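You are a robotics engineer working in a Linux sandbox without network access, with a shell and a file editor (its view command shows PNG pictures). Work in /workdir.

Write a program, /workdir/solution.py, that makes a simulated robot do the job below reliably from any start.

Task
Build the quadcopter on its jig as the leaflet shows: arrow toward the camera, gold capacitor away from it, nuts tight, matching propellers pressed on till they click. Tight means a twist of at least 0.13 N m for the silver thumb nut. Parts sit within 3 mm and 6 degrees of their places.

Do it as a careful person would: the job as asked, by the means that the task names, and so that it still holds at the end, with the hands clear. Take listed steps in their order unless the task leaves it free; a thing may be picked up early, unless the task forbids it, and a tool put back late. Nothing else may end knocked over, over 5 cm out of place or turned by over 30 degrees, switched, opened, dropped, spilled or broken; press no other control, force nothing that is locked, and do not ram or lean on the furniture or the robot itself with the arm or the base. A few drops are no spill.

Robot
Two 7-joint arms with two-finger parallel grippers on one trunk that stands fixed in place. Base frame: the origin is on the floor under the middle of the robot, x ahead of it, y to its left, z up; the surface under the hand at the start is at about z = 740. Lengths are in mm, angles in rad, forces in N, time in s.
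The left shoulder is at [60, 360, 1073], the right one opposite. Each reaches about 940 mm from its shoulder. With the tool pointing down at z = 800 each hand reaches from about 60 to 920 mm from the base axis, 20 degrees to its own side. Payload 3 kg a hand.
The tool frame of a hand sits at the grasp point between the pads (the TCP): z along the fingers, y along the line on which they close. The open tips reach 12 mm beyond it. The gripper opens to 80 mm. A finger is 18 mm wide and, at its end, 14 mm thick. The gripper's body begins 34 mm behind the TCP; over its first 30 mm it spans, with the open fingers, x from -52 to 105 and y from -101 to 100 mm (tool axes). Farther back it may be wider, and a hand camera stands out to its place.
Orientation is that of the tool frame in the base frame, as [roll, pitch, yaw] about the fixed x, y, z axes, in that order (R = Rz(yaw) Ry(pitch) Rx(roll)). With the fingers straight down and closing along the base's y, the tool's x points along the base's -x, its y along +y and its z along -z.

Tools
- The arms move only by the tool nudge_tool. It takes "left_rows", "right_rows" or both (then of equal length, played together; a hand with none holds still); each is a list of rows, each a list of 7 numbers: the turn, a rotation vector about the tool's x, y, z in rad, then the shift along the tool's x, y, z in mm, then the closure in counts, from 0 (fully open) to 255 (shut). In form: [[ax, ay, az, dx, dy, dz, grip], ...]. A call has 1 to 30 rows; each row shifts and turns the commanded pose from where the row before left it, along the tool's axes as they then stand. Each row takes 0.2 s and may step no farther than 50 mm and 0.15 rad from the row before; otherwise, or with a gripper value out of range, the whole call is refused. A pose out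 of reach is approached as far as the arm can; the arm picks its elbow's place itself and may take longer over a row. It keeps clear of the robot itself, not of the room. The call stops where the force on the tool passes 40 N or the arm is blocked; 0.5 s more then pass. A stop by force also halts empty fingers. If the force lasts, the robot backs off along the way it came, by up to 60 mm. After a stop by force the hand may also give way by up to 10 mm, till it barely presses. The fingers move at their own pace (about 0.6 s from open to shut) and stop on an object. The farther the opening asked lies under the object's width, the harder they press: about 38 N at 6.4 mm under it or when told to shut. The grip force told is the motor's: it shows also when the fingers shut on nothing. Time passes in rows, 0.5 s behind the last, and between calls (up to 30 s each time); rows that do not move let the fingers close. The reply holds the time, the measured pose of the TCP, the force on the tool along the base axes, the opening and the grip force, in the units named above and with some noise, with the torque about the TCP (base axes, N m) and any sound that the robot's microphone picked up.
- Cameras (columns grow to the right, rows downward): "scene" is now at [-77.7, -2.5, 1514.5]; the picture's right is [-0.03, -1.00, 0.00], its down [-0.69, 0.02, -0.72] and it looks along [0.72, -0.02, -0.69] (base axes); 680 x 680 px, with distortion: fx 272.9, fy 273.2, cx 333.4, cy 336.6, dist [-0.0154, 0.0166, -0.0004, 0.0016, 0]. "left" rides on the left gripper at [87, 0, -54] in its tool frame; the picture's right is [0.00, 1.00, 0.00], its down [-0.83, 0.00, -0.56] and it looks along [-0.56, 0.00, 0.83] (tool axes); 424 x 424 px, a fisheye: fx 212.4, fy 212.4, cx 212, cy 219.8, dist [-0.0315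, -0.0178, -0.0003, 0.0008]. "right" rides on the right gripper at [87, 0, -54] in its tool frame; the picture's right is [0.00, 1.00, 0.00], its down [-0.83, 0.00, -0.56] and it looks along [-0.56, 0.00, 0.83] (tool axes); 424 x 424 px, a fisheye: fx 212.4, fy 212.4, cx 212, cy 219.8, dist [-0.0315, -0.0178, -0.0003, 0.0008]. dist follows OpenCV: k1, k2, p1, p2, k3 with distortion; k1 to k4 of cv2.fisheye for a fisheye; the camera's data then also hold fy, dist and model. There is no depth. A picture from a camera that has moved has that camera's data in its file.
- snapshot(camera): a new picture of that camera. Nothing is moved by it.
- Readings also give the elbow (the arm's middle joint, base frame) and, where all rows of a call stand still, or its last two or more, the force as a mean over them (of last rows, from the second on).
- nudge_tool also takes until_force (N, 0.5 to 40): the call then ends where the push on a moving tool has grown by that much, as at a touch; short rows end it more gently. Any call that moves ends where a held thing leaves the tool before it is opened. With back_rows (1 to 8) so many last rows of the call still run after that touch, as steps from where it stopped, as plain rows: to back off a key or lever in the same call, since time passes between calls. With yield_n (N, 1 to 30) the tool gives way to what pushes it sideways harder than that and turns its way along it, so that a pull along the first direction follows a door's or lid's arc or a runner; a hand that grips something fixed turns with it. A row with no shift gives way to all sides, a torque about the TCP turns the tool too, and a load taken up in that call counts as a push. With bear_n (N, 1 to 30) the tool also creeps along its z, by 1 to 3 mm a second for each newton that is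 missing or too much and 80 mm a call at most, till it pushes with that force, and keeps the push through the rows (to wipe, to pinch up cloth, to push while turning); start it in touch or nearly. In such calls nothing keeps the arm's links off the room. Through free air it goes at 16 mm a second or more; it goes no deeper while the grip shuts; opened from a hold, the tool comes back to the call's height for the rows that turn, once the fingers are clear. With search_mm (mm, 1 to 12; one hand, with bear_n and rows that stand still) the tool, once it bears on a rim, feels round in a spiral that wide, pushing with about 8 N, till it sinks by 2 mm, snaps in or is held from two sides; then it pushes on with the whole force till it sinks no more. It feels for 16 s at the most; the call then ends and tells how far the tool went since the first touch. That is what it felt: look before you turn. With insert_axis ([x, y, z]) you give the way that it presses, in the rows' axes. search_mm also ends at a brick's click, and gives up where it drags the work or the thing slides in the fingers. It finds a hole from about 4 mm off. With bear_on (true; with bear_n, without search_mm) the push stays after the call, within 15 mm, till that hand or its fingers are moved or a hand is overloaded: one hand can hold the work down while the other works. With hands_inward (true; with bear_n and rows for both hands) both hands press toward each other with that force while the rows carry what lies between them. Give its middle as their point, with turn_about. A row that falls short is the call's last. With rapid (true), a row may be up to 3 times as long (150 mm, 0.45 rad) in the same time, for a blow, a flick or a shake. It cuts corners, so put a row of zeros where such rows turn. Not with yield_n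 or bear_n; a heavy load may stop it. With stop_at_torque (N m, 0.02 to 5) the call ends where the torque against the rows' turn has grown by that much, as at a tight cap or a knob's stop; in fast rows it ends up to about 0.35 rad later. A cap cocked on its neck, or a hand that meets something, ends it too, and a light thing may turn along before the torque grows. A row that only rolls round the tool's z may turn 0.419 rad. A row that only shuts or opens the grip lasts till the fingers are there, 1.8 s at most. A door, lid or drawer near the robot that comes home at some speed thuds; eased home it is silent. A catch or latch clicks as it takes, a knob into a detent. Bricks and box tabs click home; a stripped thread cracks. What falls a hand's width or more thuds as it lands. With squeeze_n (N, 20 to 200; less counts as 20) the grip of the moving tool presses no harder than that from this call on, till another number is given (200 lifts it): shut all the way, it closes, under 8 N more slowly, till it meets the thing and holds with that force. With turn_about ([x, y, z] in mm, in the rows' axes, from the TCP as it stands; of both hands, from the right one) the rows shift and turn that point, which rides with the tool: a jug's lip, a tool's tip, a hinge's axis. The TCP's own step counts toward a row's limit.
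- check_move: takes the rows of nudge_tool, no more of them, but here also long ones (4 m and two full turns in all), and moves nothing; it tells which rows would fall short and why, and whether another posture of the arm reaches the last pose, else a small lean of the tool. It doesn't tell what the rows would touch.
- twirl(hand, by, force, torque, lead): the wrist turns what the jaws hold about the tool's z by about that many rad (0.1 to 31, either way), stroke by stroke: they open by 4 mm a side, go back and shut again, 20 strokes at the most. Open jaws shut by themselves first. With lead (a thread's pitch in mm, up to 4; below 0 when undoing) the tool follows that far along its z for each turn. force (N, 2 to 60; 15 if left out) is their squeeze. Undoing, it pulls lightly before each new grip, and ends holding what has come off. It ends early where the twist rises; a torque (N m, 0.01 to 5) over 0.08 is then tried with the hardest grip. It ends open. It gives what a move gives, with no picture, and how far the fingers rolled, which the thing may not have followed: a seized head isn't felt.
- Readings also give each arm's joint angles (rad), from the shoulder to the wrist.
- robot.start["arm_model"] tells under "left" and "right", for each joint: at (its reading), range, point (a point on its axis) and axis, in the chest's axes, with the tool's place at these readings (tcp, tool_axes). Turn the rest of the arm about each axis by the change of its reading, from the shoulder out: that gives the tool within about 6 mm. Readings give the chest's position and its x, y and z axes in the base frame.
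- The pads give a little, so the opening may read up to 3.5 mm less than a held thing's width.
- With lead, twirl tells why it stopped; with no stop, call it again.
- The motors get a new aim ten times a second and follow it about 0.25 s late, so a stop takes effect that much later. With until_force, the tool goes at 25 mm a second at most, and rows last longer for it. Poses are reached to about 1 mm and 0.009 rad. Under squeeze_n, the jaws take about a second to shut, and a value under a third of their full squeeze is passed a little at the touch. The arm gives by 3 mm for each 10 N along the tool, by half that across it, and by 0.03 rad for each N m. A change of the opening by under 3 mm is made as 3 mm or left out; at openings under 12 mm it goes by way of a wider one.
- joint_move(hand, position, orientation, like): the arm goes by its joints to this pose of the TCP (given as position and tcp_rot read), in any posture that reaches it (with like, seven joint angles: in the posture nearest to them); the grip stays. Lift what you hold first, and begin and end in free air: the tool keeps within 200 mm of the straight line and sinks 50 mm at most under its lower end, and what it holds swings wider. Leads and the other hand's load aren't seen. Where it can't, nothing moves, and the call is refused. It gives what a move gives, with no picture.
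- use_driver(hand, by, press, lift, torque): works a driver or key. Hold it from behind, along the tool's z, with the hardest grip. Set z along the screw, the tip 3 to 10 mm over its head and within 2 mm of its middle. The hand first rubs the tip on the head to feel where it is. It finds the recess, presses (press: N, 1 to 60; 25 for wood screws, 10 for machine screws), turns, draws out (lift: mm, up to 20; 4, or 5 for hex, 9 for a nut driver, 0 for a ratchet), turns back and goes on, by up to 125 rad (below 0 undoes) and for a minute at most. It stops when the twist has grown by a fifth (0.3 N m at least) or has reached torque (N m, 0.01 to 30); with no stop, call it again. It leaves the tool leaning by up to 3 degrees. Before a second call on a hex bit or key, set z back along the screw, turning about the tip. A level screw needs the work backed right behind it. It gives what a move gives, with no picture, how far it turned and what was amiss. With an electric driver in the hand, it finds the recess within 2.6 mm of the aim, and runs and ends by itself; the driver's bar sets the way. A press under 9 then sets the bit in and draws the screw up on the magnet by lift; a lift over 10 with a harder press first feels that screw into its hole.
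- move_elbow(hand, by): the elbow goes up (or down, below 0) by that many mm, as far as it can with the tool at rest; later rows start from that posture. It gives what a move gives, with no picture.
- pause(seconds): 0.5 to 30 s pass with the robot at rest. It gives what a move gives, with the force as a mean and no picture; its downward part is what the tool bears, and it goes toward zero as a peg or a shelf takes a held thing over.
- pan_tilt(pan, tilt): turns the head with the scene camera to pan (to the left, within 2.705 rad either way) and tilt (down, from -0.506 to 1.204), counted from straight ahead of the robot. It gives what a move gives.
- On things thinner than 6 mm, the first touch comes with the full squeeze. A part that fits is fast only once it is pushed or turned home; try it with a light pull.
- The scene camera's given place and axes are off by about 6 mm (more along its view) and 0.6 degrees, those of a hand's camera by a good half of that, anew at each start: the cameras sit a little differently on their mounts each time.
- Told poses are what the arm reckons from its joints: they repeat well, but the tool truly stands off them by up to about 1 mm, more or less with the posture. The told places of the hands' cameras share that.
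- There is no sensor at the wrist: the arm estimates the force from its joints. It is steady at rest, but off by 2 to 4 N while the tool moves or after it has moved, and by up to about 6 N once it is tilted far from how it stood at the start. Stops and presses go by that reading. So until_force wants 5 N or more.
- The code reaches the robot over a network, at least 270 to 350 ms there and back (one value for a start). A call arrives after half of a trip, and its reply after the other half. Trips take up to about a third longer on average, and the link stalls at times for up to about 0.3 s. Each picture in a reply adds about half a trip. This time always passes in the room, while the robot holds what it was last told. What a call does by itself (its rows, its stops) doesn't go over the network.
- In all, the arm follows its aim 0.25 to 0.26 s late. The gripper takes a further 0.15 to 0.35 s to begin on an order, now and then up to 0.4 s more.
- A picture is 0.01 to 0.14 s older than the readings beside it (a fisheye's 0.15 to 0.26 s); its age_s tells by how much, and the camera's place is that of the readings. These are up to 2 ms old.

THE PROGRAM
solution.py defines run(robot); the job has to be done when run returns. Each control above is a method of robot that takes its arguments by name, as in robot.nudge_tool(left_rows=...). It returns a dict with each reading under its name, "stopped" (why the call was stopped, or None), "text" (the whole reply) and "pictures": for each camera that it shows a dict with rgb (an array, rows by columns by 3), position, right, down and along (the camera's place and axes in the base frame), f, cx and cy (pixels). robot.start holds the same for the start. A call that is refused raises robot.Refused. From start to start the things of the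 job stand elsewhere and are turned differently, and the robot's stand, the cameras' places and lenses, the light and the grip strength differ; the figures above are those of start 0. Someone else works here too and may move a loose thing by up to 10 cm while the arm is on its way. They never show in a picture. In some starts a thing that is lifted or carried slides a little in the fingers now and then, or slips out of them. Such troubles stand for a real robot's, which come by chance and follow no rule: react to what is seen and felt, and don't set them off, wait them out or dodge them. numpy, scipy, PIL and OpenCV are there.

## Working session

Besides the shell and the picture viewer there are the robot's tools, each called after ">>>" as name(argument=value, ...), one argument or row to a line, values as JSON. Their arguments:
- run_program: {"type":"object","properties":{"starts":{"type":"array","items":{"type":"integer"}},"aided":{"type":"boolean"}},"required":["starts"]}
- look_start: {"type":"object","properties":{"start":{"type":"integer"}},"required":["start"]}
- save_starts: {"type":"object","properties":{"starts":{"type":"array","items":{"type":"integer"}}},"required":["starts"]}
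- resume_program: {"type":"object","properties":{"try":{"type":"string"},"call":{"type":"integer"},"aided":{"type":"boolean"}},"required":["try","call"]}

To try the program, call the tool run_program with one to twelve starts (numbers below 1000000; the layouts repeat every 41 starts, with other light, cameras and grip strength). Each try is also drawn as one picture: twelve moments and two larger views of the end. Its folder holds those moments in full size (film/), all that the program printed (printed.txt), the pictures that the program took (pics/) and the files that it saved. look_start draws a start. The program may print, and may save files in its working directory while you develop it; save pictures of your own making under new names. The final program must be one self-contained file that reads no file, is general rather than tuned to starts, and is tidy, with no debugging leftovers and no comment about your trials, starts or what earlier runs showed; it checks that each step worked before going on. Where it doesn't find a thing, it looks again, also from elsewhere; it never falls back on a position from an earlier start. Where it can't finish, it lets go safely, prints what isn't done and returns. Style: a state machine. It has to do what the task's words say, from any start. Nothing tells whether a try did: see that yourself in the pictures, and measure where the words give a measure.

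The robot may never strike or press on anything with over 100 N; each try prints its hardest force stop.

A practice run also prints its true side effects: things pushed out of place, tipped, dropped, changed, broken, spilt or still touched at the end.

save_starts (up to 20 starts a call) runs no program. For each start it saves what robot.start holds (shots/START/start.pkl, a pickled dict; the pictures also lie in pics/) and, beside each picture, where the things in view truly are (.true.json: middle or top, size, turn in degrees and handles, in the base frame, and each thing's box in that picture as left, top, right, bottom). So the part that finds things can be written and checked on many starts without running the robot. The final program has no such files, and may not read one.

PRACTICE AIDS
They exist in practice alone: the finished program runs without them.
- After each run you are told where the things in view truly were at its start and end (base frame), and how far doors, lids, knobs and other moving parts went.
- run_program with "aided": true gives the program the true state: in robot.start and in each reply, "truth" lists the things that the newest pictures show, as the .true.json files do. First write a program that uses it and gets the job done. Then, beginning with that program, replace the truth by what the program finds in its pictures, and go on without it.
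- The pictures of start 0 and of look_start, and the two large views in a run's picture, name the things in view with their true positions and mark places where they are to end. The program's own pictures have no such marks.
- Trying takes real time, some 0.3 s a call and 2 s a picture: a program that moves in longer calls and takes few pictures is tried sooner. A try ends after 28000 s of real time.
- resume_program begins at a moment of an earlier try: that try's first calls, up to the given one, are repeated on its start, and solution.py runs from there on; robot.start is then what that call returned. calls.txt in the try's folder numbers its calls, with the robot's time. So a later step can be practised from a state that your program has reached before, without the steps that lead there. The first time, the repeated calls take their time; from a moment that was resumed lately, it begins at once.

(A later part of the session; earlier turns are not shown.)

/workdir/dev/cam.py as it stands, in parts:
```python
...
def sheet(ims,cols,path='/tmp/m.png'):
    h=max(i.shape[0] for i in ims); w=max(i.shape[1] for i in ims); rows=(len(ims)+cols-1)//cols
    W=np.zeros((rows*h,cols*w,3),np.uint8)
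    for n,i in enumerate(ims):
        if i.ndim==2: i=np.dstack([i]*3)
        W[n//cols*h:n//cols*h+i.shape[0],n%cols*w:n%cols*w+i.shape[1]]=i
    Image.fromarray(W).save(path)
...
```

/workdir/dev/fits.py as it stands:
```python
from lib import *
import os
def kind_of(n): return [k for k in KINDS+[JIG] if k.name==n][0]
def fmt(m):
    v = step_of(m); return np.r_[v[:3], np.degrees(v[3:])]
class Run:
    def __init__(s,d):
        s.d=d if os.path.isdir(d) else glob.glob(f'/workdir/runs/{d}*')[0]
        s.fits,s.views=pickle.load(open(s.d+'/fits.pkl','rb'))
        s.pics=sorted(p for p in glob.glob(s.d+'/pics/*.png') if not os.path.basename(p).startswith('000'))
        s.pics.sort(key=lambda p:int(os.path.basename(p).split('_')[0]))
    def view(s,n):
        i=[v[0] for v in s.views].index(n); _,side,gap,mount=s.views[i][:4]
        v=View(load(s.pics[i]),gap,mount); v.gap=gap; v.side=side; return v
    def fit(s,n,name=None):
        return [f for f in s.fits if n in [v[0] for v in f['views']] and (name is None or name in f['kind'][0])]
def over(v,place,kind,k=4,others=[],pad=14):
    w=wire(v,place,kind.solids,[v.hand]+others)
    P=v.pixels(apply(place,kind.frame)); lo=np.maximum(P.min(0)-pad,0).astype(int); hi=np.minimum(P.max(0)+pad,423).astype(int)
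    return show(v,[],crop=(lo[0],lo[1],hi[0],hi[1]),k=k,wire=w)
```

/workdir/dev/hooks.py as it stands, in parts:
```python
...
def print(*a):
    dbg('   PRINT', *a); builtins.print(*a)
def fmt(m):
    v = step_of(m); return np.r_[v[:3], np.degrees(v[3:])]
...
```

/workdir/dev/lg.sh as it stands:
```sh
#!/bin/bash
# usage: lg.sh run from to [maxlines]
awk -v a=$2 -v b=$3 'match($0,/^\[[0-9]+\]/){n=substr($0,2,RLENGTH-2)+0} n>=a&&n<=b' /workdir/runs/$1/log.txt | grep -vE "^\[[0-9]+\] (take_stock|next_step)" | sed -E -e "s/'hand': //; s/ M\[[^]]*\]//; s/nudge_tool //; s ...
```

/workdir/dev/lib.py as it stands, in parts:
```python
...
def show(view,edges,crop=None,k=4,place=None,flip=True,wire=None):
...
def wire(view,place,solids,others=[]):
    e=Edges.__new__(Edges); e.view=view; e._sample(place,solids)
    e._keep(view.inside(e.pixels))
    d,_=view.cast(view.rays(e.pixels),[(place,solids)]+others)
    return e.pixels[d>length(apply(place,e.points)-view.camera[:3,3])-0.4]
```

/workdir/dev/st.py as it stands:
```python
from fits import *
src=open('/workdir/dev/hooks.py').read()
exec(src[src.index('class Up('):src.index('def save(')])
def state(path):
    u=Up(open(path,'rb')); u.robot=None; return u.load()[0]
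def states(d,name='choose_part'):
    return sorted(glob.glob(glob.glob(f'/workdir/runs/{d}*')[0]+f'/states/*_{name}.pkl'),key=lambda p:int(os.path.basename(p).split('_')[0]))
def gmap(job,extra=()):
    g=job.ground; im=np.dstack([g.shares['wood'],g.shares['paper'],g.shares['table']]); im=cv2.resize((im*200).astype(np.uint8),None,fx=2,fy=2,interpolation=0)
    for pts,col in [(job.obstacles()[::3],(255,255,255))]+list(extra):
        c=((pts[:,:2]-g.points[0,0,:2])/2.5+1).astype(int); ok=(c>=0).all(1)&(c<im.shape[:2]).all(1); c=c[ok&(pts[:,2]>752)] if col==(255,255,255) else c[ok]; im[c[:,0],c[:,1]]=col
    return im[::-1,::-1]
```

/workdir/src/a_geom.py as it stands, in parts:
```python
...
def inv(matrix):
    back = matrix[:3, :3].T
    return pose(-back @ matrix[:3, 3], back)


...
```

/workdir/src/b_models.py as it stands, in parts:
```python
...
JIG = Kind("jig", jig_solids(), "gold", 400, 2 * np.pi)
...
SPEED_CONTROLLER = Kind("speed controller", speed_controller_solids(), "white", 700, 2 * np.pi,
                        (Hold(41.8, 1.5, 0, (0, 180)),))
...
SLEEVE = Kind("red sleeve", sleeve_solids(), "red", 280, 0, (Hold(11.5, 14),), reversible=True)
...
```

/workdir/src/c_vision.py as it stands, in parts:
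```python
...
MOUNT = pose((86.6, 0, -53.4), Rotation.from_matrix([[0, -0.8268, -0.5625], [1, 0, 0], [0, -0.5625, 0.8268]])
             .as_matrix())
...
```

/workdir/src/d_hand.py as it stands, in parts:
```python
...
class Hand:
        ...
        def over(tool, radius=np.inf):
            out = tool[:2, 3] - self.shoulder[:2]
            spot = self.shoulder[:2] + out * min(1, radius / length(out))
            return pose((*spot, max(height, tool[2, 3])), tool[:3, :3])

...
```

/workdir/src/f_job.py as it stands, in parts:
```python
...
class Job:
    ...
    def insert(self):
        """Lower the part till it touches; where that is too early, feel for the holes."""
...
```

```bash
cd /workdir && W=330 dev/lg.sh 020_start54 480 640 70 | grep -vE "refine|plan|held" | cut -c1-330
```

```text
[482] grasp far left nut
 #484 {uf: 7.0} -> p[781.8, 31.1, 832.6] F[-0.7, -1.8, -0.1] g31.7/0.0 {}
 #485 {uf: 7.0} -> p[781.7, 31.5, 817.8] F[-1.8, -3.1, 0.4] g31.7/0.0 {}
[486] tighten far left nut
 #488 twirl {'left', 'by': 31, 'force': 30, 'torque': 0.2, 'lead': 0.8} -> p[782.3, 31.0, 819.0] F[0.3, -2.5, -1.3] g29.0/0.0 {'stopped': 'the twist at the wrist rose to the torque asked for', 'fingers rolled': '6.877', 'strokes': '5'}
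 NUT [(809.0, 148.0)] (6.877, True) [(809.0, 147.0)]
 #490 twirl {'left', 'by': 5, 'force': 30, 'torque': 0.2, 'lead': 0.8} -> p[782.5, 30.8, 819.0] F[0.2, -2.0, 1.6] g29.0/0.0 {'stopped': 'the twist at the wrist rose to the torque asked for', 'fingers rolled': '3.037', 'strokes': '4'}
 NUT (3.037, True) [(809.0, 146.0)]
 #492 twirl {'left', 'by': 5, 'force': 30, 'torque': 0.2, 'lead': 0.8} -> p[782.5, 31.0, 819.0] F[-0.8, -1.5, 1.2] g29.0/0.0 {'stopped': 'the twist at the wrist rose to the torque asked for', 'fingers rolled': '4.067', 'strokes': '5'}
 NUT (4.067, True) [(809.0, 144.0)]
 #494 twirl {'left', 'by': 5, 'force': 30, 'torque': 0.2, 'lead': 0.8} -> p[782.3, 31.5, 819.4] F[-0.6, -0.7, 0.5] g29.0/0.2 {'stopped': 'the twist at the wrist rose to the torque asked for', 'fingers rolled': '0.559', 'strokes': '2'}
 NUT (0.559, True) [(809.0, 144.0)]
 #496 twirl {'left', 'by': 1.2, 'force': 60, 'torque': 0.35} -> p[782.6, 30.0, 819.7] F[-0.4, -3.1, 1.3] g29.0/0.0 {'fingers rolled': '1.204', 'strokes': '2'}
 NUT (1.204, False) [(809.0, 142.0)]
[497] let_go far left nut
[499] inspect far left nut
[500] choose_part far left nut
[500] choose_part far right nut
[500] measure_part far right nut
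[510] grasp far right nut
 #512 {uf: 7.0} -> p[781.2, -33.5, 833.0] F[-0.4, 1.2, 1.8] g31.7/0.0 {}
 #513 {uf: 7.0} -> p[781.2, -33.6, 818.4] F[-1.1, 1.5, 1.5] g31.7/0.1 {}
[514] tighten far right nut
 #516 twirl {'right', 'by': 31, 'force': 30, 'torque': 0.2, 'lead': 0.8} -> p[781.4, -33.5, 819.1] F[0.0, 2.5, 1.0] g29.0/0.1 {'stopped': 'the twist at the wrist rose to the torque asked for', 'fingers rolled': '1.902', 'strokes': '4'}
 NUT [] (1.902, True) []
 #518 twirl {'right', 'by': 5, 'force': 30, 'torque': 0.2, 'lead': 0.8} -> p[781.7, -32.9, 818.8] F[0.6, 0.4, 1.0] g29.0/0.2 {'stopped': 'the twist at the wrist rose to the torque asked for', 'fingers rolled': '1.065', 'strokes': '4'}
 NUT (1.065, True) []
 #520 twirl {'right', 'by': 5, 'force': 30, 'torque': 0.2, 'lead': 0.8} -> p[781.8, -33.1, 819.3] F[1.0, 1.7, 1.1] g29.0/0.0 {'stopped': 'the twist at the wrist rose to the torque asked for', 'fingers rolled': '2.094', 'strokes': '5'}
 NUT (2.094, True) []
 #522 twirl {'right', 'by': 5, 'force': 30, 'torque': 0.2, 'lead': 0.8} -> p[781.4, -33.4, 819.2] F[-0.1, 0.6, 0.6] g29.0/0.1 {'stopped': 'the twist at the wrist rose to the torque asked for', 'fingers rolled': '0.401', 'strokes': '2'}
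 NUT (0.401, True) []
 #524 twirl {'right', 'by': 1.2, 'force': 60, 'torque': 0.35} -> p[781.0, -33.0, 819.3] F[0.4, 0.0, 0.6] g29.0/0.0 {'fingers rolled': '1.204', 'strokes': '2'}
 NUT (1.204, False) []
[525] let_go far right nut
[527] inspect far right nut
[528] choose_part far right nut
[528] choose_part near right nut
[528] measure_part near right nut
[534] grasp near right nut
 #536 {uf: 7.0} -> p[716.6, -31.8, 833.6] F[-0.9, 1.4, 2.5] g31.8/0.1 {}
 #537 {uf: 7.0} -> p[716.6, -31.7, 819.3] F[-0.8, 0.8, 2.8] g31.8/0.0 {}
[538] tighten near right nut
 #540 twirl {'right', 'by': 31, 'force': 30, 'torque': 0.2, 'lead': 0.8} -> p[717.6, -31.7, 819.2] F[-0.9, 0.9, 0.7] g29.0/0.0 {'stopped': 'the twist at the wrist rose to the torque asked for', 'fingers rolled': '8.447', 'strokes': '6'}
 NUT [] (8.447, True) []
 #542 twirl {'right', 'by': 5, 'force': 30, 'torque': 0.2, 'lead': 0.8} -> p[717.5, -31.8, 819.7] F[1.4, 1.3, 0.3] g29.1/0.1 {'fingers rolled': '4.992', 'strokes': '5'}
 NUT (4.992, False) []
 #544 twirl {'right', 'by': 31, 'force': 30, 'torque': 0.2, 'lead': 0.8} -> p[717.9, -32.4, 819.5] F[0.1, 0.6, 1.9] g29.0/0.1 {'stopped': 'the twist at the wrist rose to the torque asked for', 'fingers rolled': '0.035', 'strokes': '2'}
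 NUT (0.035, True) []
 #546 twirl {'right', 'by': 5, 'force': 30, 'torque': 0.2, 'lead': 0.8} -> p[717.2, -32.2, 819.1] F[-0.1, 1.5, 0.3] g29.0/0.0 {'stopped': 'the twist at the wrist rose to the torque asked for', 'fingers rolled': '1.082', 'strokes': '3'}
 NUT (1.082, True) []
 #548 twirl {'right', 'by': 5, 'force': 30, 'torque': 0.2, 'lead': 0.8} -> p[718.0, -32.0, 819.8] F[-1.3, 0.8, 2.3] g29.0/0.0 {'stopped': 'the twist at the wrist rose to the torque asked for', 'fingers rolled': '3.822', 'strokes': '8'}
 NUT (3.822, True) []
 #550 twirl {'right', 'by': 5, 'force': 30, 'torque': 0.2, 'lead': 0.8} -> p[717.6, -32.2, 819.7] F[-0.7, 1.5, 1.2] g29.0/0.0 {'stopped': 'the twist at the wrist rose to the torque asked for', 'fingers rolled': '4.695', 'strokes': '5'}
 NUT (4.695, True) []
 #552 twirl {'right', 'by': 5, 'force': 30, 'torque': 0.2, 'lead': 0.8} -> p[717.6, -32.4, 819.9] F[-1.3, 2.0, 0.7] g29.0/0.0 {'stopped': 'the twist at the wrist rose to the torque asked for', 'fingers rolled': '3.054', 'strokes': '5'}
 NUT (3.054, True) []
 #554 twirl {'right', 'by': 5, 'force': 30, 'torque': 0.2, 'lead': 0.8} -> p[717.5, -32.0, 820.0] F[-2.1, 1.3, 1.1] g29.0/0.1 {'stopped': 'the twist at the wrist rose to the torque asked for', 'fingers rolled': '0.524', 'strokes': '2'}
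 NUT (0.524, True) []
 #556 twirl {'right', 'by': 1.2, 'force': 60, 'torque': 0.35} -> p[717.3, -31.4, 820.2] F[0.6, 1.4, 0.2] g29.0/0.0 {'fingers rolled': '1.204', 'strokes': '3'}
 NUT (1.204, False) []
[557] let_go near right nut
```

```bash
cd /workdir && sed -n 445,480p runs/020_start57/log.txt | cut -c1-220; echo; sed -n 300,322p runs/020_start75/log.txt | cut -c1-220
```

```text
   #298 t601.9 nudge_tool {} -> p[662.3, -428.3, 773.0] F[0.6, -2.9, 0.7] M[0.18, 0.01, 0.07] g10.9/43.7 {'stops so far': '1, the hardest at 40 N'}
   #299 t603.5 nudge_tool {} -> p[662.5, -427.9, 784.5] F[1.1, -1.2, 0.1] M[0.03, 0.12, -0.03] g10.9/43.8 {'stops so far': '1, the hardest at 40 N'}
   held [ 0.36 -0.04  0.62 -0.09 -0.11  0.31] gap 10.9
[299] carry near left sleeve (466s cpu 49)
   #300 t609.4 nudge_tool {} -> p[717.5, 31.8, 842.8] F[-0.4, -0.6, 1.9] M[0.01, -0.01, 0.06] g10.9/44.9 {'stops so far': '1, the hardest at 40 N'}
   #301 t610.4 nudge_tool {} -> p[717.6, 31.8, 843.2] F[-0.4, -0.3, 1.9] M[-0.01, -0.03, 0.05] g10.9/43.9 {'stops so far': '1, the hardest at 40 N'}
   #302 t611.5 nudge_tool {} -> p[717.6, 31.8, 843.2] F[-0.4, -0.5, 1.9] M[0.01, -0.04, 0.06] g10.9/44.7 {'stops so far': '1, the hardest at 40 N'}
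   #303 t612.6 nudge_tool {} -> p[717.6, 31.8, 843.2] F[-0.6, -0.5, 1.8] M[0.0, -0.06, 0.07] g10.9/43.8 {'stops so far': '1, the hardest at 40 N'}
[303] align near left sleeve (473s cpu 49)
   refine ['red sleeve'] [304] d [0.48 0.16 0.73 0.03 0.07 0.01] at [717.64  32.68 817.05 -15.07] tilt 0 agreed 0.92
   refine ['red sleeve'] [304] d [ 0.62  0.13  0.87 -0.06 -0.14  0.02] at [717.76  32.61 817.19 -15.06] tilt 0 agreed 0.92
   refine ['red sleeve'] [304] d [ 2.25 -0.02  2.79 -0.   -3.58 -0.  ] at [719.3   32.04 816.11 -15.09] tilt 4 agreed 0.26
   refine ['red sleeve'] [304] d [ 0.3   0.19  2.11  0.08 -0.07  0.01] at [717.47  32.75 812.43 -15.08] tilt 0 agreed 0.21
   refine ['jig'] [304] d [-0.09  0.88  0.01 -0.04 -0.01 -0.01] at [749.78   0.69 739.75  -0.06] tilt 0 agreed 0.81
   #305 t614.3 nudge_tool {} -> p[717.6, 33.0, 842.3] F[-0.6, -0.9, 1.5] M[0.14, -0.18, 0.12] g10.9/44.4 {'stops so far': '1, the hardest at 40 N'}
   part vs seat [-0.12  0.36 48.69  0.25  0.09 -0.  ] held [-0.15  0.1  -0.11 -0.12 -0.05  0.29]
[305] insert near left sleeve (475s cpu 49)
   #306 t621.2 nudge_tool {'until_force': 7.0} -> p[717.4, 32.9, 797.5] F[0.2, -1.7, 1.8] M[0.23, -0.01, 0.23] g11.2/44.1 {'stops so far': '1, the hardest at 40 N'}
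   #307 t622.9 nudge_tool {'until_force': 7.0} -> p[717.4, 33.0, 793.9] F[-0.1, -2.1, 5.5] M[0.21, 0.1, 0.22] g11.2/44.2 {'stops so far': '1, the hardest at 40 N'}
   part vs seat [-0.34  0.34  0.29  0.25  0.09 -0.  ] held [-0.15  0.1  -0.11 -0.12 -0.05  0.29]
[307] let_go near left sleeve (486s cpu 49)
   #308 t624.4 nudge_tool {} -> p[717.1, 32.8, 791.4] F[0.7, -0.8, 2.4] M[0.18, 0.09, 0.12] g24.1/0.1 {'stops so far': '1, the hardest at 40 N'}
   #309 t626.0 nudge_tool {} -> p[716.7, 32.5, 833.2] F[0.1, -0.5, 1.1] M[0.04, 0.03, -0.01] g24.1/0.1 {'stops so far': '1, the hardest at 40 N'}
[309] inspect near left sleeve (489s cpu 49)
   refine ['red sleeve'] [310] d [ 0.02  0.24 -0.67 -0.22  0.03  0.  ] at [717.83  32.98 767.05  -0.06] tilt 0 agreed 0.19
   PRINT near left sleeve: the part doesn't seem to sit on its seat
[310] take_stock near left sleeve (490s cpu 49)
[310] search near left sleeve (490s cpu 49)
   #311 t629.1 nudge_tool {} -> p[673.1, 33.6, 874.3] F[1.1, -0.6, 0.1] M[0.23, 0.1, -0.04] g80.1/0.0 {'stops so far': '1, the hardest at 40 N'}
   #312 t630.2 nudge_tool {} -> p[674.1, 33.2, 873.0] F[0.2, -0.6, 0.5] M[0.12, 0.08, 0.06] g80.1/0.0 {'stops so far': '1, the hardest at 40 N'}
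   #313 t631.3 nudge_tool {} -> p[674.1, 33.3, 873.2] F[0.2, -0.5, 0.5] M[0.12, 0.08, 0.05] g80.1/0.0 {'stops so far': '1, the hardest at 40 N'}
   #314 t632.3 nudge_tool {} -> p[673.9, 33.2, 874.1] F[0.2, -0.5, -0.1] M[0.14, 0.07, -0.07] g80.1/0.0 {'stops so far': '1, the hardest at 40 N'}
   #316 t634.9 nudge_tool {} -> p[726.9, 32.9, 881.5] F[0.9, -1.8, 0.5] M[0.24, 0.06, 0.1] g80.1/0.1 {'stops so far': '1, the hardest at 40 N'}
   #317 t636.1 nudge_tool {} -> p[727.1, 32.9, 881.9] F[0.9, -1.9, 0.5] M[0.24, 0.08, 0.06] g80.1/0.0 {'stops so far': '1, the hardest at 40 N'}
   #319 t640.5 nudge_tool {} -> p[720.8, 24.1, 881.3] F[1.2, -1.2, 2.1] M[0.17, 0.13, 0.08] g80.1/0.1 {'stops so far': '1, the hardest at 40 N'}
   #321 t647.0 nudge_tool {} -> p[710.7, 13.0, 879.8] F[0.6, -0.4, -1.1] M[0.02, 0.02, 0.09] g80.1/0.1 {'stops so far': '1, the hardest at 40 N'}

[250] grasp near right sleeve (385s cpu 52)
   #252 t525.7 nudge_tool {'until_force': 7.0} -> p[740.9, -362.2, 786.5] F[-0.6, 2.3, -2.1] M[0.16, -0.15, 0.03] g24.2/0.1 {}
   #253 t527.7 nudge_tool {'until_force': 7.0} -> p[741.0, -361.8, 772.7] F[-1.0, 2.2, -1.5] M[0.1, -0.13, -0.01] g24.2/0.0 {}
   held [ 0.11 -0.04  0.36 -0.09 -0.11  0.03] gap 10.8
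[255] carry near right sleeve (390s cpu 52)
[256] align near right sleeve (394s cpu 52)
   refine ['red sleeve'] [257] d [-0.01 -0.02 -0.01  0.02  0.01 -0.  ] at [716.45 -31.85 816.84  14.8 ] tilt 0 agreed 0.19
   refine ['red sleeve'] [257] d [ 0.21 -0.05 -1.67 -0.01 -1.21  0.  ] at [716.66 -31.82 815.18  14.81] tilt 1 agreed 0.30
   refine ['red sleeve'] [257] d [-3.95 -0.25  0.33  0.03  7.77 -0.04] at [712.69 -33.07 814.18  14.73] tilt 8 agreed 0.51
   refine ['red sleeve'] [257] d [ 0.63 -0.06 -1.3  -0.12 -0.94 -0.01] at [717.07 -31.73 809.55  14.79] tilt 1 agreed 0.83
   refine ['jig'] [257] d [-0.11 -0.22  0.25 -0.03  0.01  0.02] at [749.35  -0.14 740.59  -0.1 ] tilt 0 agreed 0.85
   part vs seat [-0.03  0.32 48.63  0.09  0.31 -0.  ] held [-0.11 -0.03  7.66  0.03 -1.05  0.05]
[260] insert near right sleeve (398s cpu 52)
   #261 t546.7 nudge_tool {'until_force': 7.0} -> p[716.4, -31.7, 805.7] F[0.6, 0.2, -0.5] M[0.23, -0.06, 0.15] g10.5/29.4 {}
   #262 t548.3 nudge_tool {'until_force': 7.0} -> p[716.8, -31.6, 801.9] F[0.6, -0.1, 3.3] M[0.2, 0.13, 0.15] g10.5/28.6 {}
   part vs seat [-0.54  0.59 -0.37  0.09  0.25 -0.  ] held [-0.11 -0.03  7.66  0.03 -1.05  0.05]
[262] let_go near right sleeve (409s cpu 52)
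[264] inspect near right sleeve (412s cpu 52)
   refine ['red sleeve'] [265] d [-0.11  0.16 -1.31 -0.1  -0.09 -0.01] at [717.19 -31.91 767.3   -0.11] tilt 0 agreed 0.21
   PRINT near right sleeve: the part doesn't seem to sit on its seat
[265] take_stock near right sleeve (413s cpu 53)
[265] search near right sleeve (413s cpu 53)
    red sleeve [ 745.92 -421.21  747.66  147.11] tilt 0
```

```bash
cd /workdir/dev && export OMP_NUM_THREADS=1 && cat lib.py | head -60; grep -n -m1 -B12 "stops so far" ../runs/020_start57/log.txt | cut -c1-260
```

```text
import sys,pickle,glob,json,time
for _f in sorted(glob.glob('/workdir/src/*.py')): exec(compile(open(_f).read(),_f,'exec'),globals())
from PIL import Image
from cam import sheet,gam,load
np.set_printoptions(precision=2,suppress=True,linewidth=170)
def show(view,edges,crop=None,k=4,place=None,flip=True,wire=None):
    if crop is None:
        P=np.vstack([e.pixels for e in edges]) if edges else wire; lo=np.maximum(P.min(0)-12,0).astype(int); hi=np.minimum(P.max(0)+12,423).astype(int); crop=(lo[0],lo[1],hi[0],hi[1])
    im=gam(np.clip(view.rgb[crop[1]:crop[3],crop[0]:crop[2]]*190,0,255),0.75); im=cv2.resize(im,None,fx=k,fy=k,interpolation=cv2.INTER_CUBIC)
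    f=lambda p:tuple(np.round((p-crop[:2]+.5)*k-.5).astype(int))
    if wire is not None:
        for p in wire: cv2.circle(im,f(p),1 if k>=6 else 0,(255,0,255),-1)
    for n,e in enumerate(edges):
        er=e.errors(place[n]) if place is not None else np.zeros(len(e.pixels))
        for p,nn,d in zip(e.pixels,e.normals,er):
            cv2.line(im,f(p),f(p+d*nn),(255,0,0),1); cv2.circle(im,f(p+d*nn),0,(0,255,0) if abs(d)<.5 else (255,255,0),-1)
    return im[::-1,::-1] if flip else im
def wire(view,place,solids,others=[]):
    e=Edges.__new__(Edges); e.view=view; e._sample(place,solids)
    e._keep(view.inside(e.pixels))
    d,_=view.cast(view.rays(e.pixels),[(place,solids)]+others)
    return e.pixels[d>length(apply(place,e.points)-view.camera[:3,3])-0.4]
106-   #101 t220.1 nudge_tool {'until_force': 7.0} -> p[653.8, 246.8, 773.6] F[-2.1, 0.8, 1.3] M[-0.17, -0.14, 0.03] g28.0/0.1 {}
107-   held [-0.19  0.11  0.6   0.09 -0.    0.11] gap 14.0
108-[104] set_down far right motor arm (190s cpu 36)
109-   #106 t230.7 nudge_tool {'until_force': 7.0} -> p[610.6, 140.0, 752.8] F[-0.6, 0.3, 0.5] M[-0.01, -0.08, 0.14] g14.0/44.2 {}
110-[108] take_stock far right motor arm (195s cpu 36)
111-[108] choose_part far right motor arm (195s cpu 36)
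112-   plan right grip [ 43.66   0.   -14.41   0.   -12.     0.  ] open 13 cost 9.2  twist 46 spare 77
113-[108] measure_part far right motor arm (196s cpu 37)
114-   refine ['orange motor arm'] [114, 116] d [ 0.47  0.14 -0.33  0.   -0.    0.21] at [659.96 141.59 738.79  -0.05] tilt 0 agreed 0.90
115-   refine ['orange motor arm'] [114, 116] d [-0.02  0.01  0.09  0.    0.    0.54] at [ 659.97  141.58  738.88 -179.5 ] tilt 0 agreed 0.47
116-[116] grasp far right motor arm (205s cpu 37)
117-   #118 t255.4 nudge_tool {'until_force': 7.0} -> p[616.9, 141.1, 766.9] F[0.1, 0.1, 2.4] M[0.12, 0.08, 0.2] g28.3/0.0 {}
118:   #119 t257.6 nudge_tool {'until_force': 7.0} -> p[616.7, 141.5, 754.1] F[0.2, -0.3, 2.3] M[-0.03, 0.07, 0.19] g28.3/0.0 {'stopped': 'stopped in row 6 (right hand): the force on the tool passed its limit at 40 N (the readings are from after the stop); the
```

```bash
cd /workdir/dev && export OMP_NUM_THREADS=1 && cat > /tmp/a.py <<'E'
import sys; sys.path.insert(0,'/workdir/dev')
from st import *
ims=[]
for d,n in (('020_start57',310),('020_start75',265)):
    R=Run(d); v=R.view(n); f=R.fit(n)[0]
    ims.append(cv2.resize((np.clip(v.rgb,0,1.1)**0.7*230).astype(np.uint8),None,fx=1.5,fy=1.5))
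    ims.append(over(v,f['out'],SLEEVE,k=6,pad=35))
sheet(ims,2)
E
python3 /tmp/a.py
```

```text
(no output)
```

View /tmp/m.png

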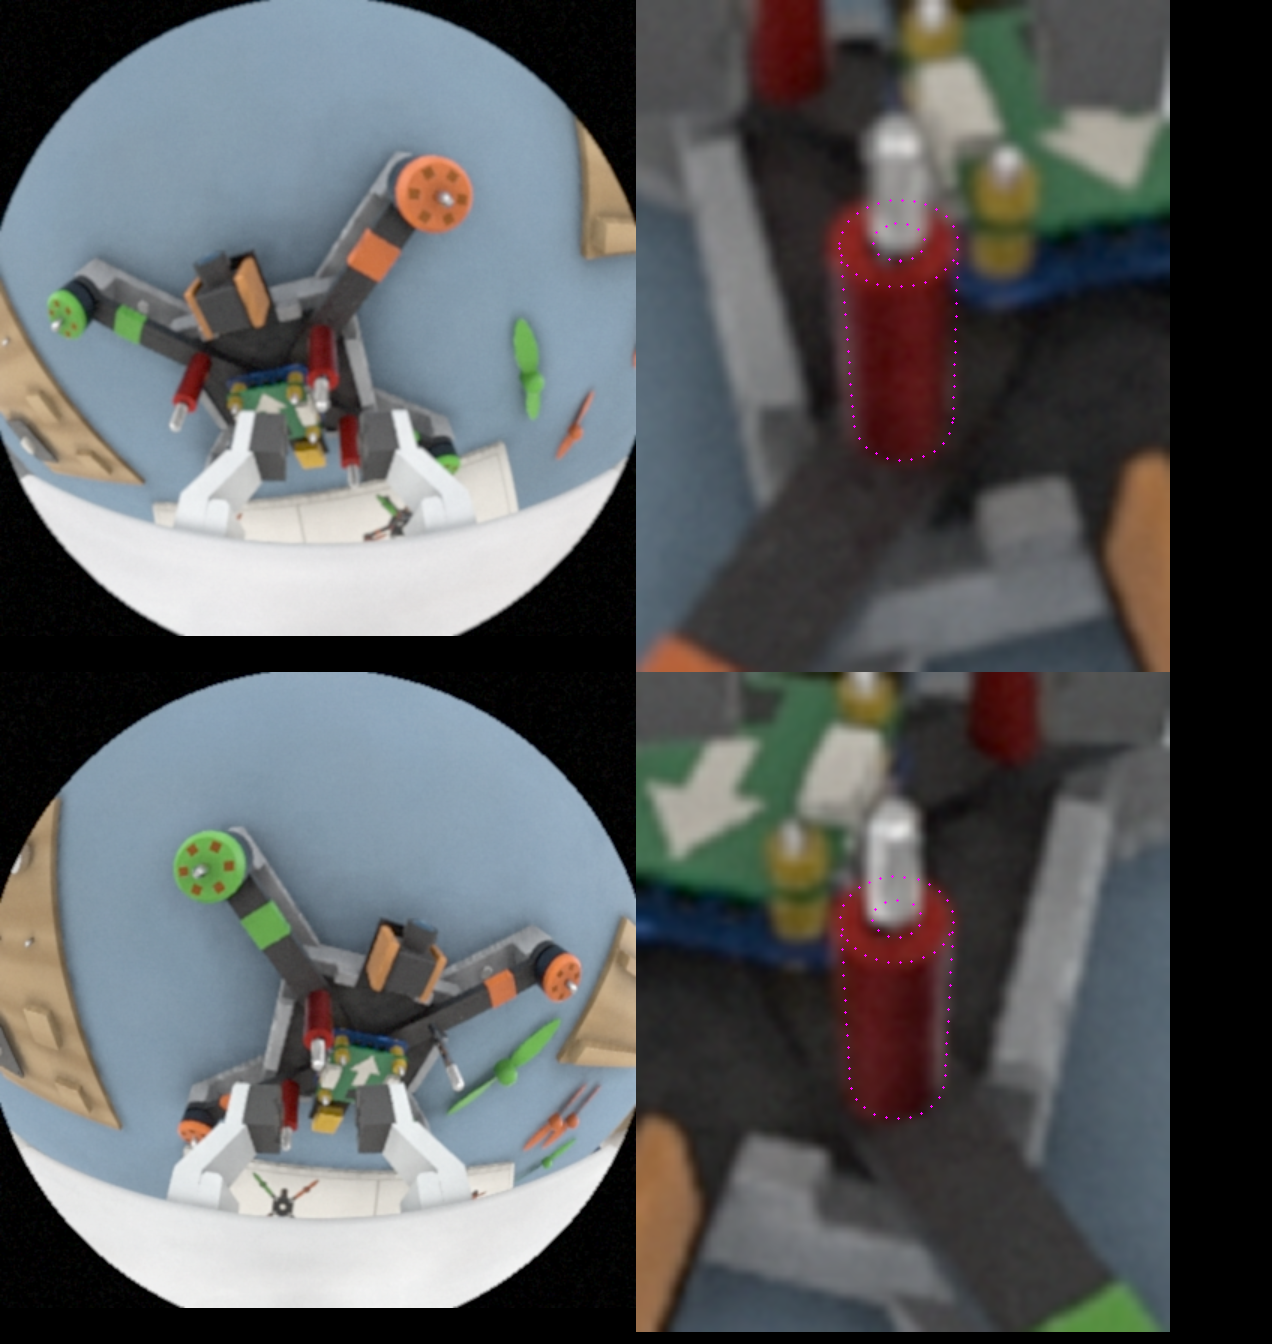

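```bash
cd /workdir && sed -n 118,126p runs/020_start57/log.txt | cut -c1-700; grep -n "^11[5-9]\|^12[0-2]" runs/020_start57/calls.txt | cut -c1-300; python3 - <<'E'
import pickle
import numpy as np
E
```

```text
   #119 t257.6 nudge_tool {'until_force': 7.0} -> p[616.7, 141.5, 754.1] F[0.2, -0.3, 2.3] M[-0.03, 0.07, 0.19] g28.3/0.0 {'stopped': 'stopped in row 6 (right hand): the force on the tool passed its limit at 40 N (the readings are from after the stop); the commanded pose is now the measured one', 'stops so far': '1, the hardest at 40 N', 'stopped in row 6 (right hand)': 'the force on the tool passed its limit at 40 N (the readings are from after the stop); the commanded pose is now the measured one'}
   #120 t259.4 nudge_tool {} -> p[616.7, 141.5, 754.2] F[0.4, -0.2, 1.5] M[0.02, 0.03, 0.14] g13.7/43.5 {'stops so far': '1, the hardest at 40 N'}
   #121 t261.0 nudge_tool {} -> p[616.6, 141.4, 766.0] F[0.4, -0.3, 0.4] M[0.16, 0.02, -0.07] g13.7/43.7 {'stops so far': '1, the hardest at 40 N'}
   held [ 0.61 -0.13  0.9  -0.07 -0.08 -0.16] gap 13.7
[121] carry far right motor arm (210s cpu 37)
   #122 t265.9 nudge_tool {} -> p[807.2, -58.1, 830.9] F[0.1, -0.5, 1.0] M[0.22, 0.03, 0.18] g13.7/43.4 {'stops so far': '1, the hardest at 40 N'}
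   #123 t266.9 nudge_tool {} -> p[807.4, -58.3, 831.4] F[0.1, 0.1, 1.0] M[0.1, 0.02, 0.15] g13.7/44.3 {'stops so far': '1, the hardest at 40 N'}
[123] align far right motor arm (213s cpu 37)
   refine ['orange motor arm'] [124] d [ 0.24 -0.04  0.79 -0.02 -0.37 -0.25] at [837.87 -87.97 816.33 -45.13] tilt 0 agreed 0.82
115:115 251.3 s nudge_tool
116:116 251.7 s snapshot
117:117 253.3 s nudge_tool
118:118 255.4 s nudge_tool
119:119 257.6 s nudge_tool
120:120 259.4 s nudge_tool
121:121 261.0 s nudge_tool
122:122 265.9 s nudge_tool
```

```bash
cd /workdir && sed -n '/^\[4[0-9][0-9]\] choose_part near right propeller/,$p' runs/020_start62/log.txt | head -0; sed -n 660,706p runs/020_start62/log.txt | cut -c1-240 | sed -E 's/ M\[[^]]*\]//'
```

```text
   #612 t1950.1 nudge_tool {'until_force': 7.0} -> p[837.1, -87.4, 805.3] F[-2.3, 0.4, 1.7] g16.0/34.8 {'stopped': 'stopped in row 11 (right hand): the force on the tool change', 'stopped in row 11 (right hand)': 'the 
   part vs seat [-0.52  0.83  0.7   0.27 -0.23  0.17] held [ 0.87  0.03 -0.06 -0.59 -0.58 -0.15]
[612] press_home far right propeller (2270s cpu 67)
   #613 t1951.6 nudge_tool {} -> p[836.7, -87.6, 805.1] F[-1.1, 1.3, 6.5] g16.0/34.9 {}
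   #614 t1953.2 nudge_tool {} -> p[836.8, -87.5, 805.0] F[-1.9, 0.1, 9.6] g16.0/35.0 {}
   #615 t1954.7 nudge_tool {} -> p[837.1, -87.3, 804.9] F[-5.0, -1.2, 14.5] g16.0/34.9 {}
   #616 t1956.2 nudge_tool {} -> p[837.2, -87.3, 804.9] F[-1.8, -1.1, 16.2] g16.0/35.1 {}
   #617 t1957.8 nudge_tool {} -> p[837.2, -87.3, 804.8] F[-3.4, -2.0, 19.3] g16.0/35.2 {}
   #618 t1959.3 nudge_tool {} -> p[837.4, -87.1, 804.8] F[-6.8, -3.4, 24.1] g16.0/35.2 {}
   #619 t1960.9 nudge_tool {} -> p[837.3, -87.1, 803.7] F[-4.9, -1.8, 24.8] g16.0/35.2 {'heard': 'snap'}
   #620 t1962.2 nudge_tool {} -> p[837.3, -87.0, 803.7] F[-4.5, -1.6, 24.7] g16.0/34.8 {}
   #621 t1964.4 nudge_tool {} -> p[836.8, -87.3, 803.9] F[1.6, 0.9, 10.5] g16.0/34.9 {}
   #622 t1965.8 nudge_tool {} -> p[836.1, -88.4, 803.9] F[4.5, 2.9, 2.2] g16.0/34.4 {}
   part vs seat [-0.46 -0.56 -0.7   0.41 -0.37 -0.38] held [ 0.87  0.03 -0.06 -0.59 -0.58 -0.15]
[622] let_go far right propeller (2317s cpu 67)
[624] inspect far right propeller (2321s cpu 67)
   refine ['orange propeller'] [625] d [-0.1  -0.2   0.04  0.33 -0.04 -1.22] at [837.91 -89.12 787.46 -46.78] tilt 0 agreed 0.88
[625] choose_part far right propeller (2322s cpu 67)
[625] next_step far right propeller (2322s cpu 67)
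[625] take_stock near right propeller (2322s cpu 67)
[625] choose_part near right propeller (2322s cpu 67)
   plan left grip [  3.82   1.54 -17.92   5.95 -30.61  21.46] open 13 cost 18.5  twist -51 spare 5
[625] measure_part near right propeller (2323s cpu 67)
   refine ['green propeller'] [631, 633] d [ 2.07  0.14 -0.68  0.    0.    0.02] at [889.31 130.99 738.97 -30.53] tilt 0 agreed 0.85
[633] grasp near right propeller (2331s cpu 68)
   #634 t1989.0 nudge_tool {} -> p[885.2, 135.1, 801.7] F[2.1, -1.2, 0.1] g30.0/0.0 {'left hand out of reach, approached as far as the arm can': 'row 1 (row 1: joint 1, 2 at its end (1 is at the shoulder); short by 6.0 
   #635 t1990.5 nudge_tool {'until_force': 7.0} -> p[884.5, 135.3, 793.7] F[1.6, -0.3, -1.1] g30.0/0.1 {'left hand out of reach, approached as far as the arm can': 'row 3 (row 3: joint 1, 2 at its end (1 is at the sho
   #636 t1992.5 nudge_tool {'until_force': 7.0} -> p[882.5, 135.3, 785.0] F[1.1, 0.7, -1.0] g30.0/0.1 {'left hand out of reach, approached as far as the arm can': 'row 5 (row 5: joint 1, 2 at its end (1 is at the should
   #637 t1993.6 nudge_tool {} -> p[882.5, 135.3, 781.8] F[1.3, 0.1, 0.0] g30.0/0.1 {'left hand out of reach, approached as far as the arm can': 'row 1 (row 1: joint 1, 2 at its end (1 is at the shoulder); short by 25.0
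   #638 t1994.7 nudge_tool {} -> p[881.8, 136.5, 778.7] F[1.5, -1.0, -0.9] g30.0/0.0 {'left hand out of reach, approached as far as the arm can': 'row 1 (row 1: joint 1, 2 at its end (1 is at the shoulder); short by 22.
   #639 t1995.8 nudge_tool {} -> p[881.7, 135.9, 776.5] F[2.0, -0.4, -0.9] g30.0/0.1 {'left hand out of reach, approached as far as the arm can': 'row 1 (row 1: joint 1, 2 at its end (1 is at the shoulder); short by 20.0
   PRINT near right propeller: the fingers didn't get round the part as they should
[641] take_stock near right propeller (2335s cpu 68)
[641] choose_part near right propeller (2335s cpu 68)
   plan left grip [ -5.31  -3.06 -20.61 -13.08  48.82  28.05] open 13 cost 27.0  twist 104 spare 14
[641] measure_part near right propeller (2336s cpu 68)
   refine ['green propeller'] [647, 649] d [ 0.08  0.28 -0.    0.   -0.    0.28] at [889.67 130.59 739.78 -30.57] tilt 0 agreed 1.00
[649] grasp near right propeller (2343s cpu 69)
   #651 t2019.6 nudge_tool {'until_force': 7.0} -> p[886.3, 136.0, 773.7] F[0.7, 0.8, -1.5] g30.0/0.0 {}
   #652 t2021.7 nudge_tool {'until_force': 7.0} -> p[886.6, 136.3, 760.5] F[1.4, -0.1, -0.7] g30.0/0.1 {}
   held [ 0.45 -0.1   0.24 -0.28  0.1  -0.03] gap 15.8
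[654] carry near right propeller (2348s cpu 69)
   #655 t2030.7 nudge_tool {} -> p[732.6, 106.9, 849.8] F[1.6, -1.8, -1.7] g15.8/34.4 {'left hand out of reach, approached as far as the arm can': 'row 21 (row 21: joint 1 at its end (1 is at the shoulder); short by 6.0
   PRINT REFUSED row 1 steps farther than a row can; nothing moved
[655] finish
   #656 t2033.2 nudge_tool {'until_force': 7.0} -> p[732.0, 107.9, 830.4] F[2.6, -2.2, -1.0] g15.8/35.0 {'left hand out of reach, approached as far as the arm can': 'row 6 (row 6: joint 1, 2 at its end (1 is at the shou
   PRINT Not done: near right propeller, near left propeller, far left propeller
```

```bash
cd /workdir && grep -n -m1 "align speed" runs/020_start65/log.txt; awk '/align speed/{f=1} f' runs/020_start65/log.txt | head -50 | cut -c1-420 | sed -E 's/ M\[[^]]*\]//'
```

```text
199:[185] align speed controller (302s cpu 41)
[185] align speed controller (302s cpu 41)
   refine ['speed controller'] [186] d [-0.66 -0.01 -0.74  0.13  0.05 -0.08] at [750.66  -0.9  795.5   -0.17] tilt 0 agreed 0.72
   refine ['speed controller'] [186] d [-0.78  0.   -0.69  0.17  0.12 -0.05] at [750.53  -0.89 795.55  -0.14] tilt 0 agreed 0.71
   refine ['speed controller'] [186] d [-0.73  0.01  2.28  0.15  0.11 -0.08] at [750.58  -0.9  795.52  -0.17] tilt 0 agreed 0.71
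   refine ['speed controller'] [186] d [-0.59 -0.02  5.21  0.06  0.03 -0.16] at [750.7   -0.93 795.45  -0.25] tilt 0 agreed 0.55
   refine ['jig'] [186] d [ 0.36 -0.09  0.04  0.04  0.01  0.02] at [750.6   -0.35 740.46   0.01] tilt 0 agreed 0.82
   part vs seat [ 0.13 -0.46 27.33  0.26 -0.14 -0.18] held [ 0.6  -0.02  0.51 -0.04  0.16 -0.09]
[187] insert speed controller (304s cpu 42)
   #188 t391.9 nudge_tool {'until_force': 7.0} -> p[752.0, -0.5, 805.3] F[0.7, -0.3, 1.0] g41.4/33.1 {'stopped': 'stopped in row 8 (right hand): the force on the tool changed', 'stopped in row 8 (right hand)': 'the force on the tool changed by as much as was asked; the c'}
   #189 t399.4 nudge_tool {'bear_n': 10, 'search_mm': 3, 'insert_axis': [0.004999979166692708, -0.004592580036896085, 0.9999769539429083]} -> p[754.3, 0.6, 801.1] F[-2.1, -0.6, 0.2] g41.4/33.1 {'stopped': 'stopped in row 2 (right hand): it sank and bears again, or is held from two sides; the commanded pose is now the measured one', 'the right tool went since the first touch': '[2.4, 1.0, -4.0]',
   PRINT speed controller: the part doesn't go down on its posts
   part vs seat [ 3.29  0.76 25.63 -0.03  0.04  0.17] held [ 0.6  -0.02  0.51 -0.04  0.16 -0.09]
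[190] align speed controller (317s cpu 42)
   refine ['speed controller'] [191] d [-0.07 -0.01  0.02 -0.03  0.07  0.  ] at [754.7    0.61 794.45   0.18] tilt 0 agreed 0.68
   refine ['speed controller'] [191] d [-0.19 -0.01  0.1  -0.03  0.15 -0.01] at [754.58   0.61 794.52   0.16] tilt 0 agreed 0.67
   refine ['speed controller'] [191] d [-0.13 -0.    3.05 -0.02  0.11  0.  ] at [754.65   0.61 794.48   0.18] tilt 0 agreed 0.68
   refine ['speed controller'] [191] d [-0.13  0.22 -1.61  0.01 -0.53 -0.3 ] at [754.64   0.84 786.82  -0.12] tilt 0 agreed 0.04
   refine ['jig'] [191] d [ 0.35  0.43  0.03 -0.04  0.   -0.  ] at [750.59   0.17 740.45  -0.01] tilt 0 agreed 0.54
   part vs seat [ 0.32  0.65 26.96  0.02  0.12  0.2 ] held [ 0.65 -0.03  0.49 -0.01  0.24 -0.09]
[195] insert speed controller (323s cpu 42)
   #196 t407.8 nudge_tool {'until_force': 7.0} -> p[752.0, 0.5, 807.6] F[-1.0, -1.1, 0.9] g41.4/32.9 {'stopped': 'stopped in row 6 (right hand): the force on the tool changed', 'stopped in row 6 (right hand)': 'the force on the tool changed by as much as was asked; the c'}
   #197 t417.6 nudge_tool {'bear_n': 10, 'search_mm': 3, 'insert_axis': [0.0029999955000020243, -0.0015926457495540791, 0.9999942317366215]} -> p[755.2, 0.8, 804.1] F[-2.4, -0.9, 0.0] g41.4/33.5 {'stopped': 'stopped in row 2 (right hand): it sank and bears again, or is held from two sides; the commanded pose is now the measured one', 'the right tool went since the first touch': '[3.0, 0.1, -3.0]
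   PRINT speed controller: the part doesn't go down on its posts
   part vs seat [ 2.85  0.82 26.71 -0.55  2.87  0.03] held [ 0.65 -0.03  0.49 -0.01  0.24 -0.09]
[198] set_aside speed controller (337s cpu 42)
[198] set_down speed controller (337s cpu 42)
   #200 t424.2 nudge_tool {} -> p[752.3, -120.8, 783.8] F[-2.1, -0.4, 3.6] g41.4/32.7 {'stopped': 'stopped in row 1 (right hand): the force on the tool passed its limit at 41 N (the readings are from after the stop); the commanded pose is now the measured one', 'stops so far': '1, the hardest at 41 N', 'stopped in row 1 (right hand)': 'the force on the tool passed its limit at 41 N (the readings 
   #201 t425.2 nudge_tool {} -> p[752.0, -121.5, 782.4] F[2.9, 1.5, 19.6] g41.4/33.1 {'stops so far': '1, the hardest at 41 N'}
   #202 t426.2 nudge_tool {} -> p[751.7, -121.9, 781.6] F[4.1, 1.8, 37.0] g41.4/33.3 {'stops so far': '1, the hardest at 41 N'}
   #203 t427.7 nudge_tool {'until_force': 7.0} -> p[753.1, -121.9, 782.4] F[-0.7, -1.0, 5.3] g41.4/32.7 {'stopped': 'stopped in row 4 (right hand): the force on the tool passed its limit at 41 N (the readings are from after the stop); the commanded pose is now the measured one', 'stops so far': '2, the hardest at 41 N', 'stopped in row 4 (right hand)': 'the force on the tool passed its limit at 
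   #204 t428.7 nudge_tool {} -> p[752.6, -121.5, 782.9] F[0.8, -0.4, 2.3] g41.4/33.0 {'stops so far': '2, the hardest at 41 N'}
   #205 t431.2 nudge_tool {} -> p[752.4, -121.6, 783.6] F[-1.2, -0.6, 0.3] g55.4/0.0 {'stops so far': '2, the hardest at 41 N'}
   #206 t432.8 nudge_tool {} -> p[751.3, -122.2, 823.9] F[-1.3, -0.1, -1.7] g55.4/0.0 {'stops so far': '2, the hardest at 41 N'}
[206] take_stock speed controller (354s cpu 42)
[206] choose_part speed controller (354s cpu 42)
   plan right grip [ -0.56   0.   -14.1    0.     4.     0.  ] open 13 cost 6.3  twist -25 spare 58
[206] measure_part speed controller (354s cpu 42)
   #207 t434.9 nudge_tool {} -> p[782.3, -87.2, 843.6] F[-0.3, -0.1, -0.2] g55.4/0.0 {'stops so far': '2, the hardest at 41 N'}
   #208 t435.9 nudge_tool {} -> p[782.5, -87.5, 844.7] F[-1.1, 0.5, -0.8] g55.4/0.0 {'stops so far': '2, the hardest at 41 N'}
   #210 t438.0 nudge_tool {} -> p[747.5, -122.2, 800.5] F[-1.0, -0.6, 1.4] g55.4/0.0 {'stops so far': '2, the hardest at 41 N'}
   refine ['speed controller'] [209, 211] d [-0.87  0.88  2.63 -0.    0.   -0.92] at [ 754.08 -121.88  770.62   45.66] tilt 0 agreed 0.83
   refine ['speed controller'] [209, 211] d [-0.08  0.    0.06  0.   -0.    0.03] at [ 754.13 -121.82  770.67 -134.31] tilt 0 agreed 0.67
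   PRINT speed controller: the part lies differently than it seemed
[211] take_stock speed controller (358s cpu 43)
[211] choose_part speed controller (358s cpu 43)
   plan right grip [ -0.    0.  -13.5   0.    0.    0. ] open 13 cost 3.9  twist -27 spare 68
[211] measure_part speed controller (358s cpu 43)
   #212 t441.1 nudge_tool {} -> p[802.2, -71.5, 848.5] F[-0.3, -0.3, 0.4] g55.4/0.0 {'stops so far': '2, the hardest at 41 N'}
   #213 t442.1 nudge_tool {} -> p[802.4, -71.6, 849.0] F[-1.0, -0.8, 0.1] g55.4/0.1 {'stops so far': '2, the hardest at 41 N'}
   #214 t443.1 nudge_tool {} -> p[802.4, -71.6, 848.9] F[-1.1, -0.6, 0.1] g55.4/0.0 {'stops so far': '2, the hardest at 41 N'}
```

```bash
cd /workdir/dev && export OMP_NUM_THREADS=1 && cat > /tmp/a.py <<'E'
import sys; sys.path.insert(0,'/workdir/dev')
from st import *
ims=[]
R=Run('020_start65')
for n in (186,191):
    v=R.view(n); f=R.fit(n)
    tr=[x for x in R.views if x[0]==n][0][4]
    for t in tr:
        if any(k in t['name'] for k in ('base','speed','ESC','esc','jig','controller')): print(n,{k:t[k] for k in t if k not in('box',)})
    print(fmt(v.tool), fmt(inv(MOUNT)@[x for x in R.views if x[0]==n][0][3]))
    w=np.vstack([wire(v,f[0]['out'],SPEED_CONTROLLER.solids,[v.hand]),wire(v,f[-1]['out'],JIG.solids,[v.hand,(f[0]['out'],SPEED_CONTROLLER.solids)])])
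    ims.append(show(v,[],crop=(130,130,300,330),k=4,wire=w)); ims.append(show(v,[],crop=(130,130,300,330),k=4))
sheet(ims,2)
E
python3 /tmp/a.py
```

```text
186 {'name': 'speed controller', 'centre': [755.0, -1.0, 801.0], 'size': [42.0, 50.0, 10.0], 'yaw': -90.0, 'tilt': 0, 'foot_top_z': [796.0, 806.0]}
186 {'name': 'flight controller', 'centre': [907.0, -250.0, 763.0], 'size': [39.0, 39.0, 10.0], 'yaw': -88.0, 'tilt': 0, 'foot_top_z': [758.0, 767.0]}
[751.21  -0.97 809.51   0.41 179.66   0.55] [ 0.15 -0.4   1.69 -0.04  0.19  0.04]
191 {'name': 'speed controller', 'centre': [759.0, 0.0, 800.0], 'size': [42.0, 50.0, 10.0], 'yaw': -90.0, 'tilt': 0, 'foot_top_z': [795.0, 805.0]}
191 {'name': 'flight controller', 'centre': [907.0, -250.0, 763.0], 'size': [39.0, 39.0, 10.0], 'yaw': -88.0, 'tilt': 0, 'foot_top_z': [758.0, 767.0]}
[755.38   0.63 808.44  -0.13 179.91   0.01] [ 0.15 -0.4   1.69 -0.04  0.19  0.04]
```

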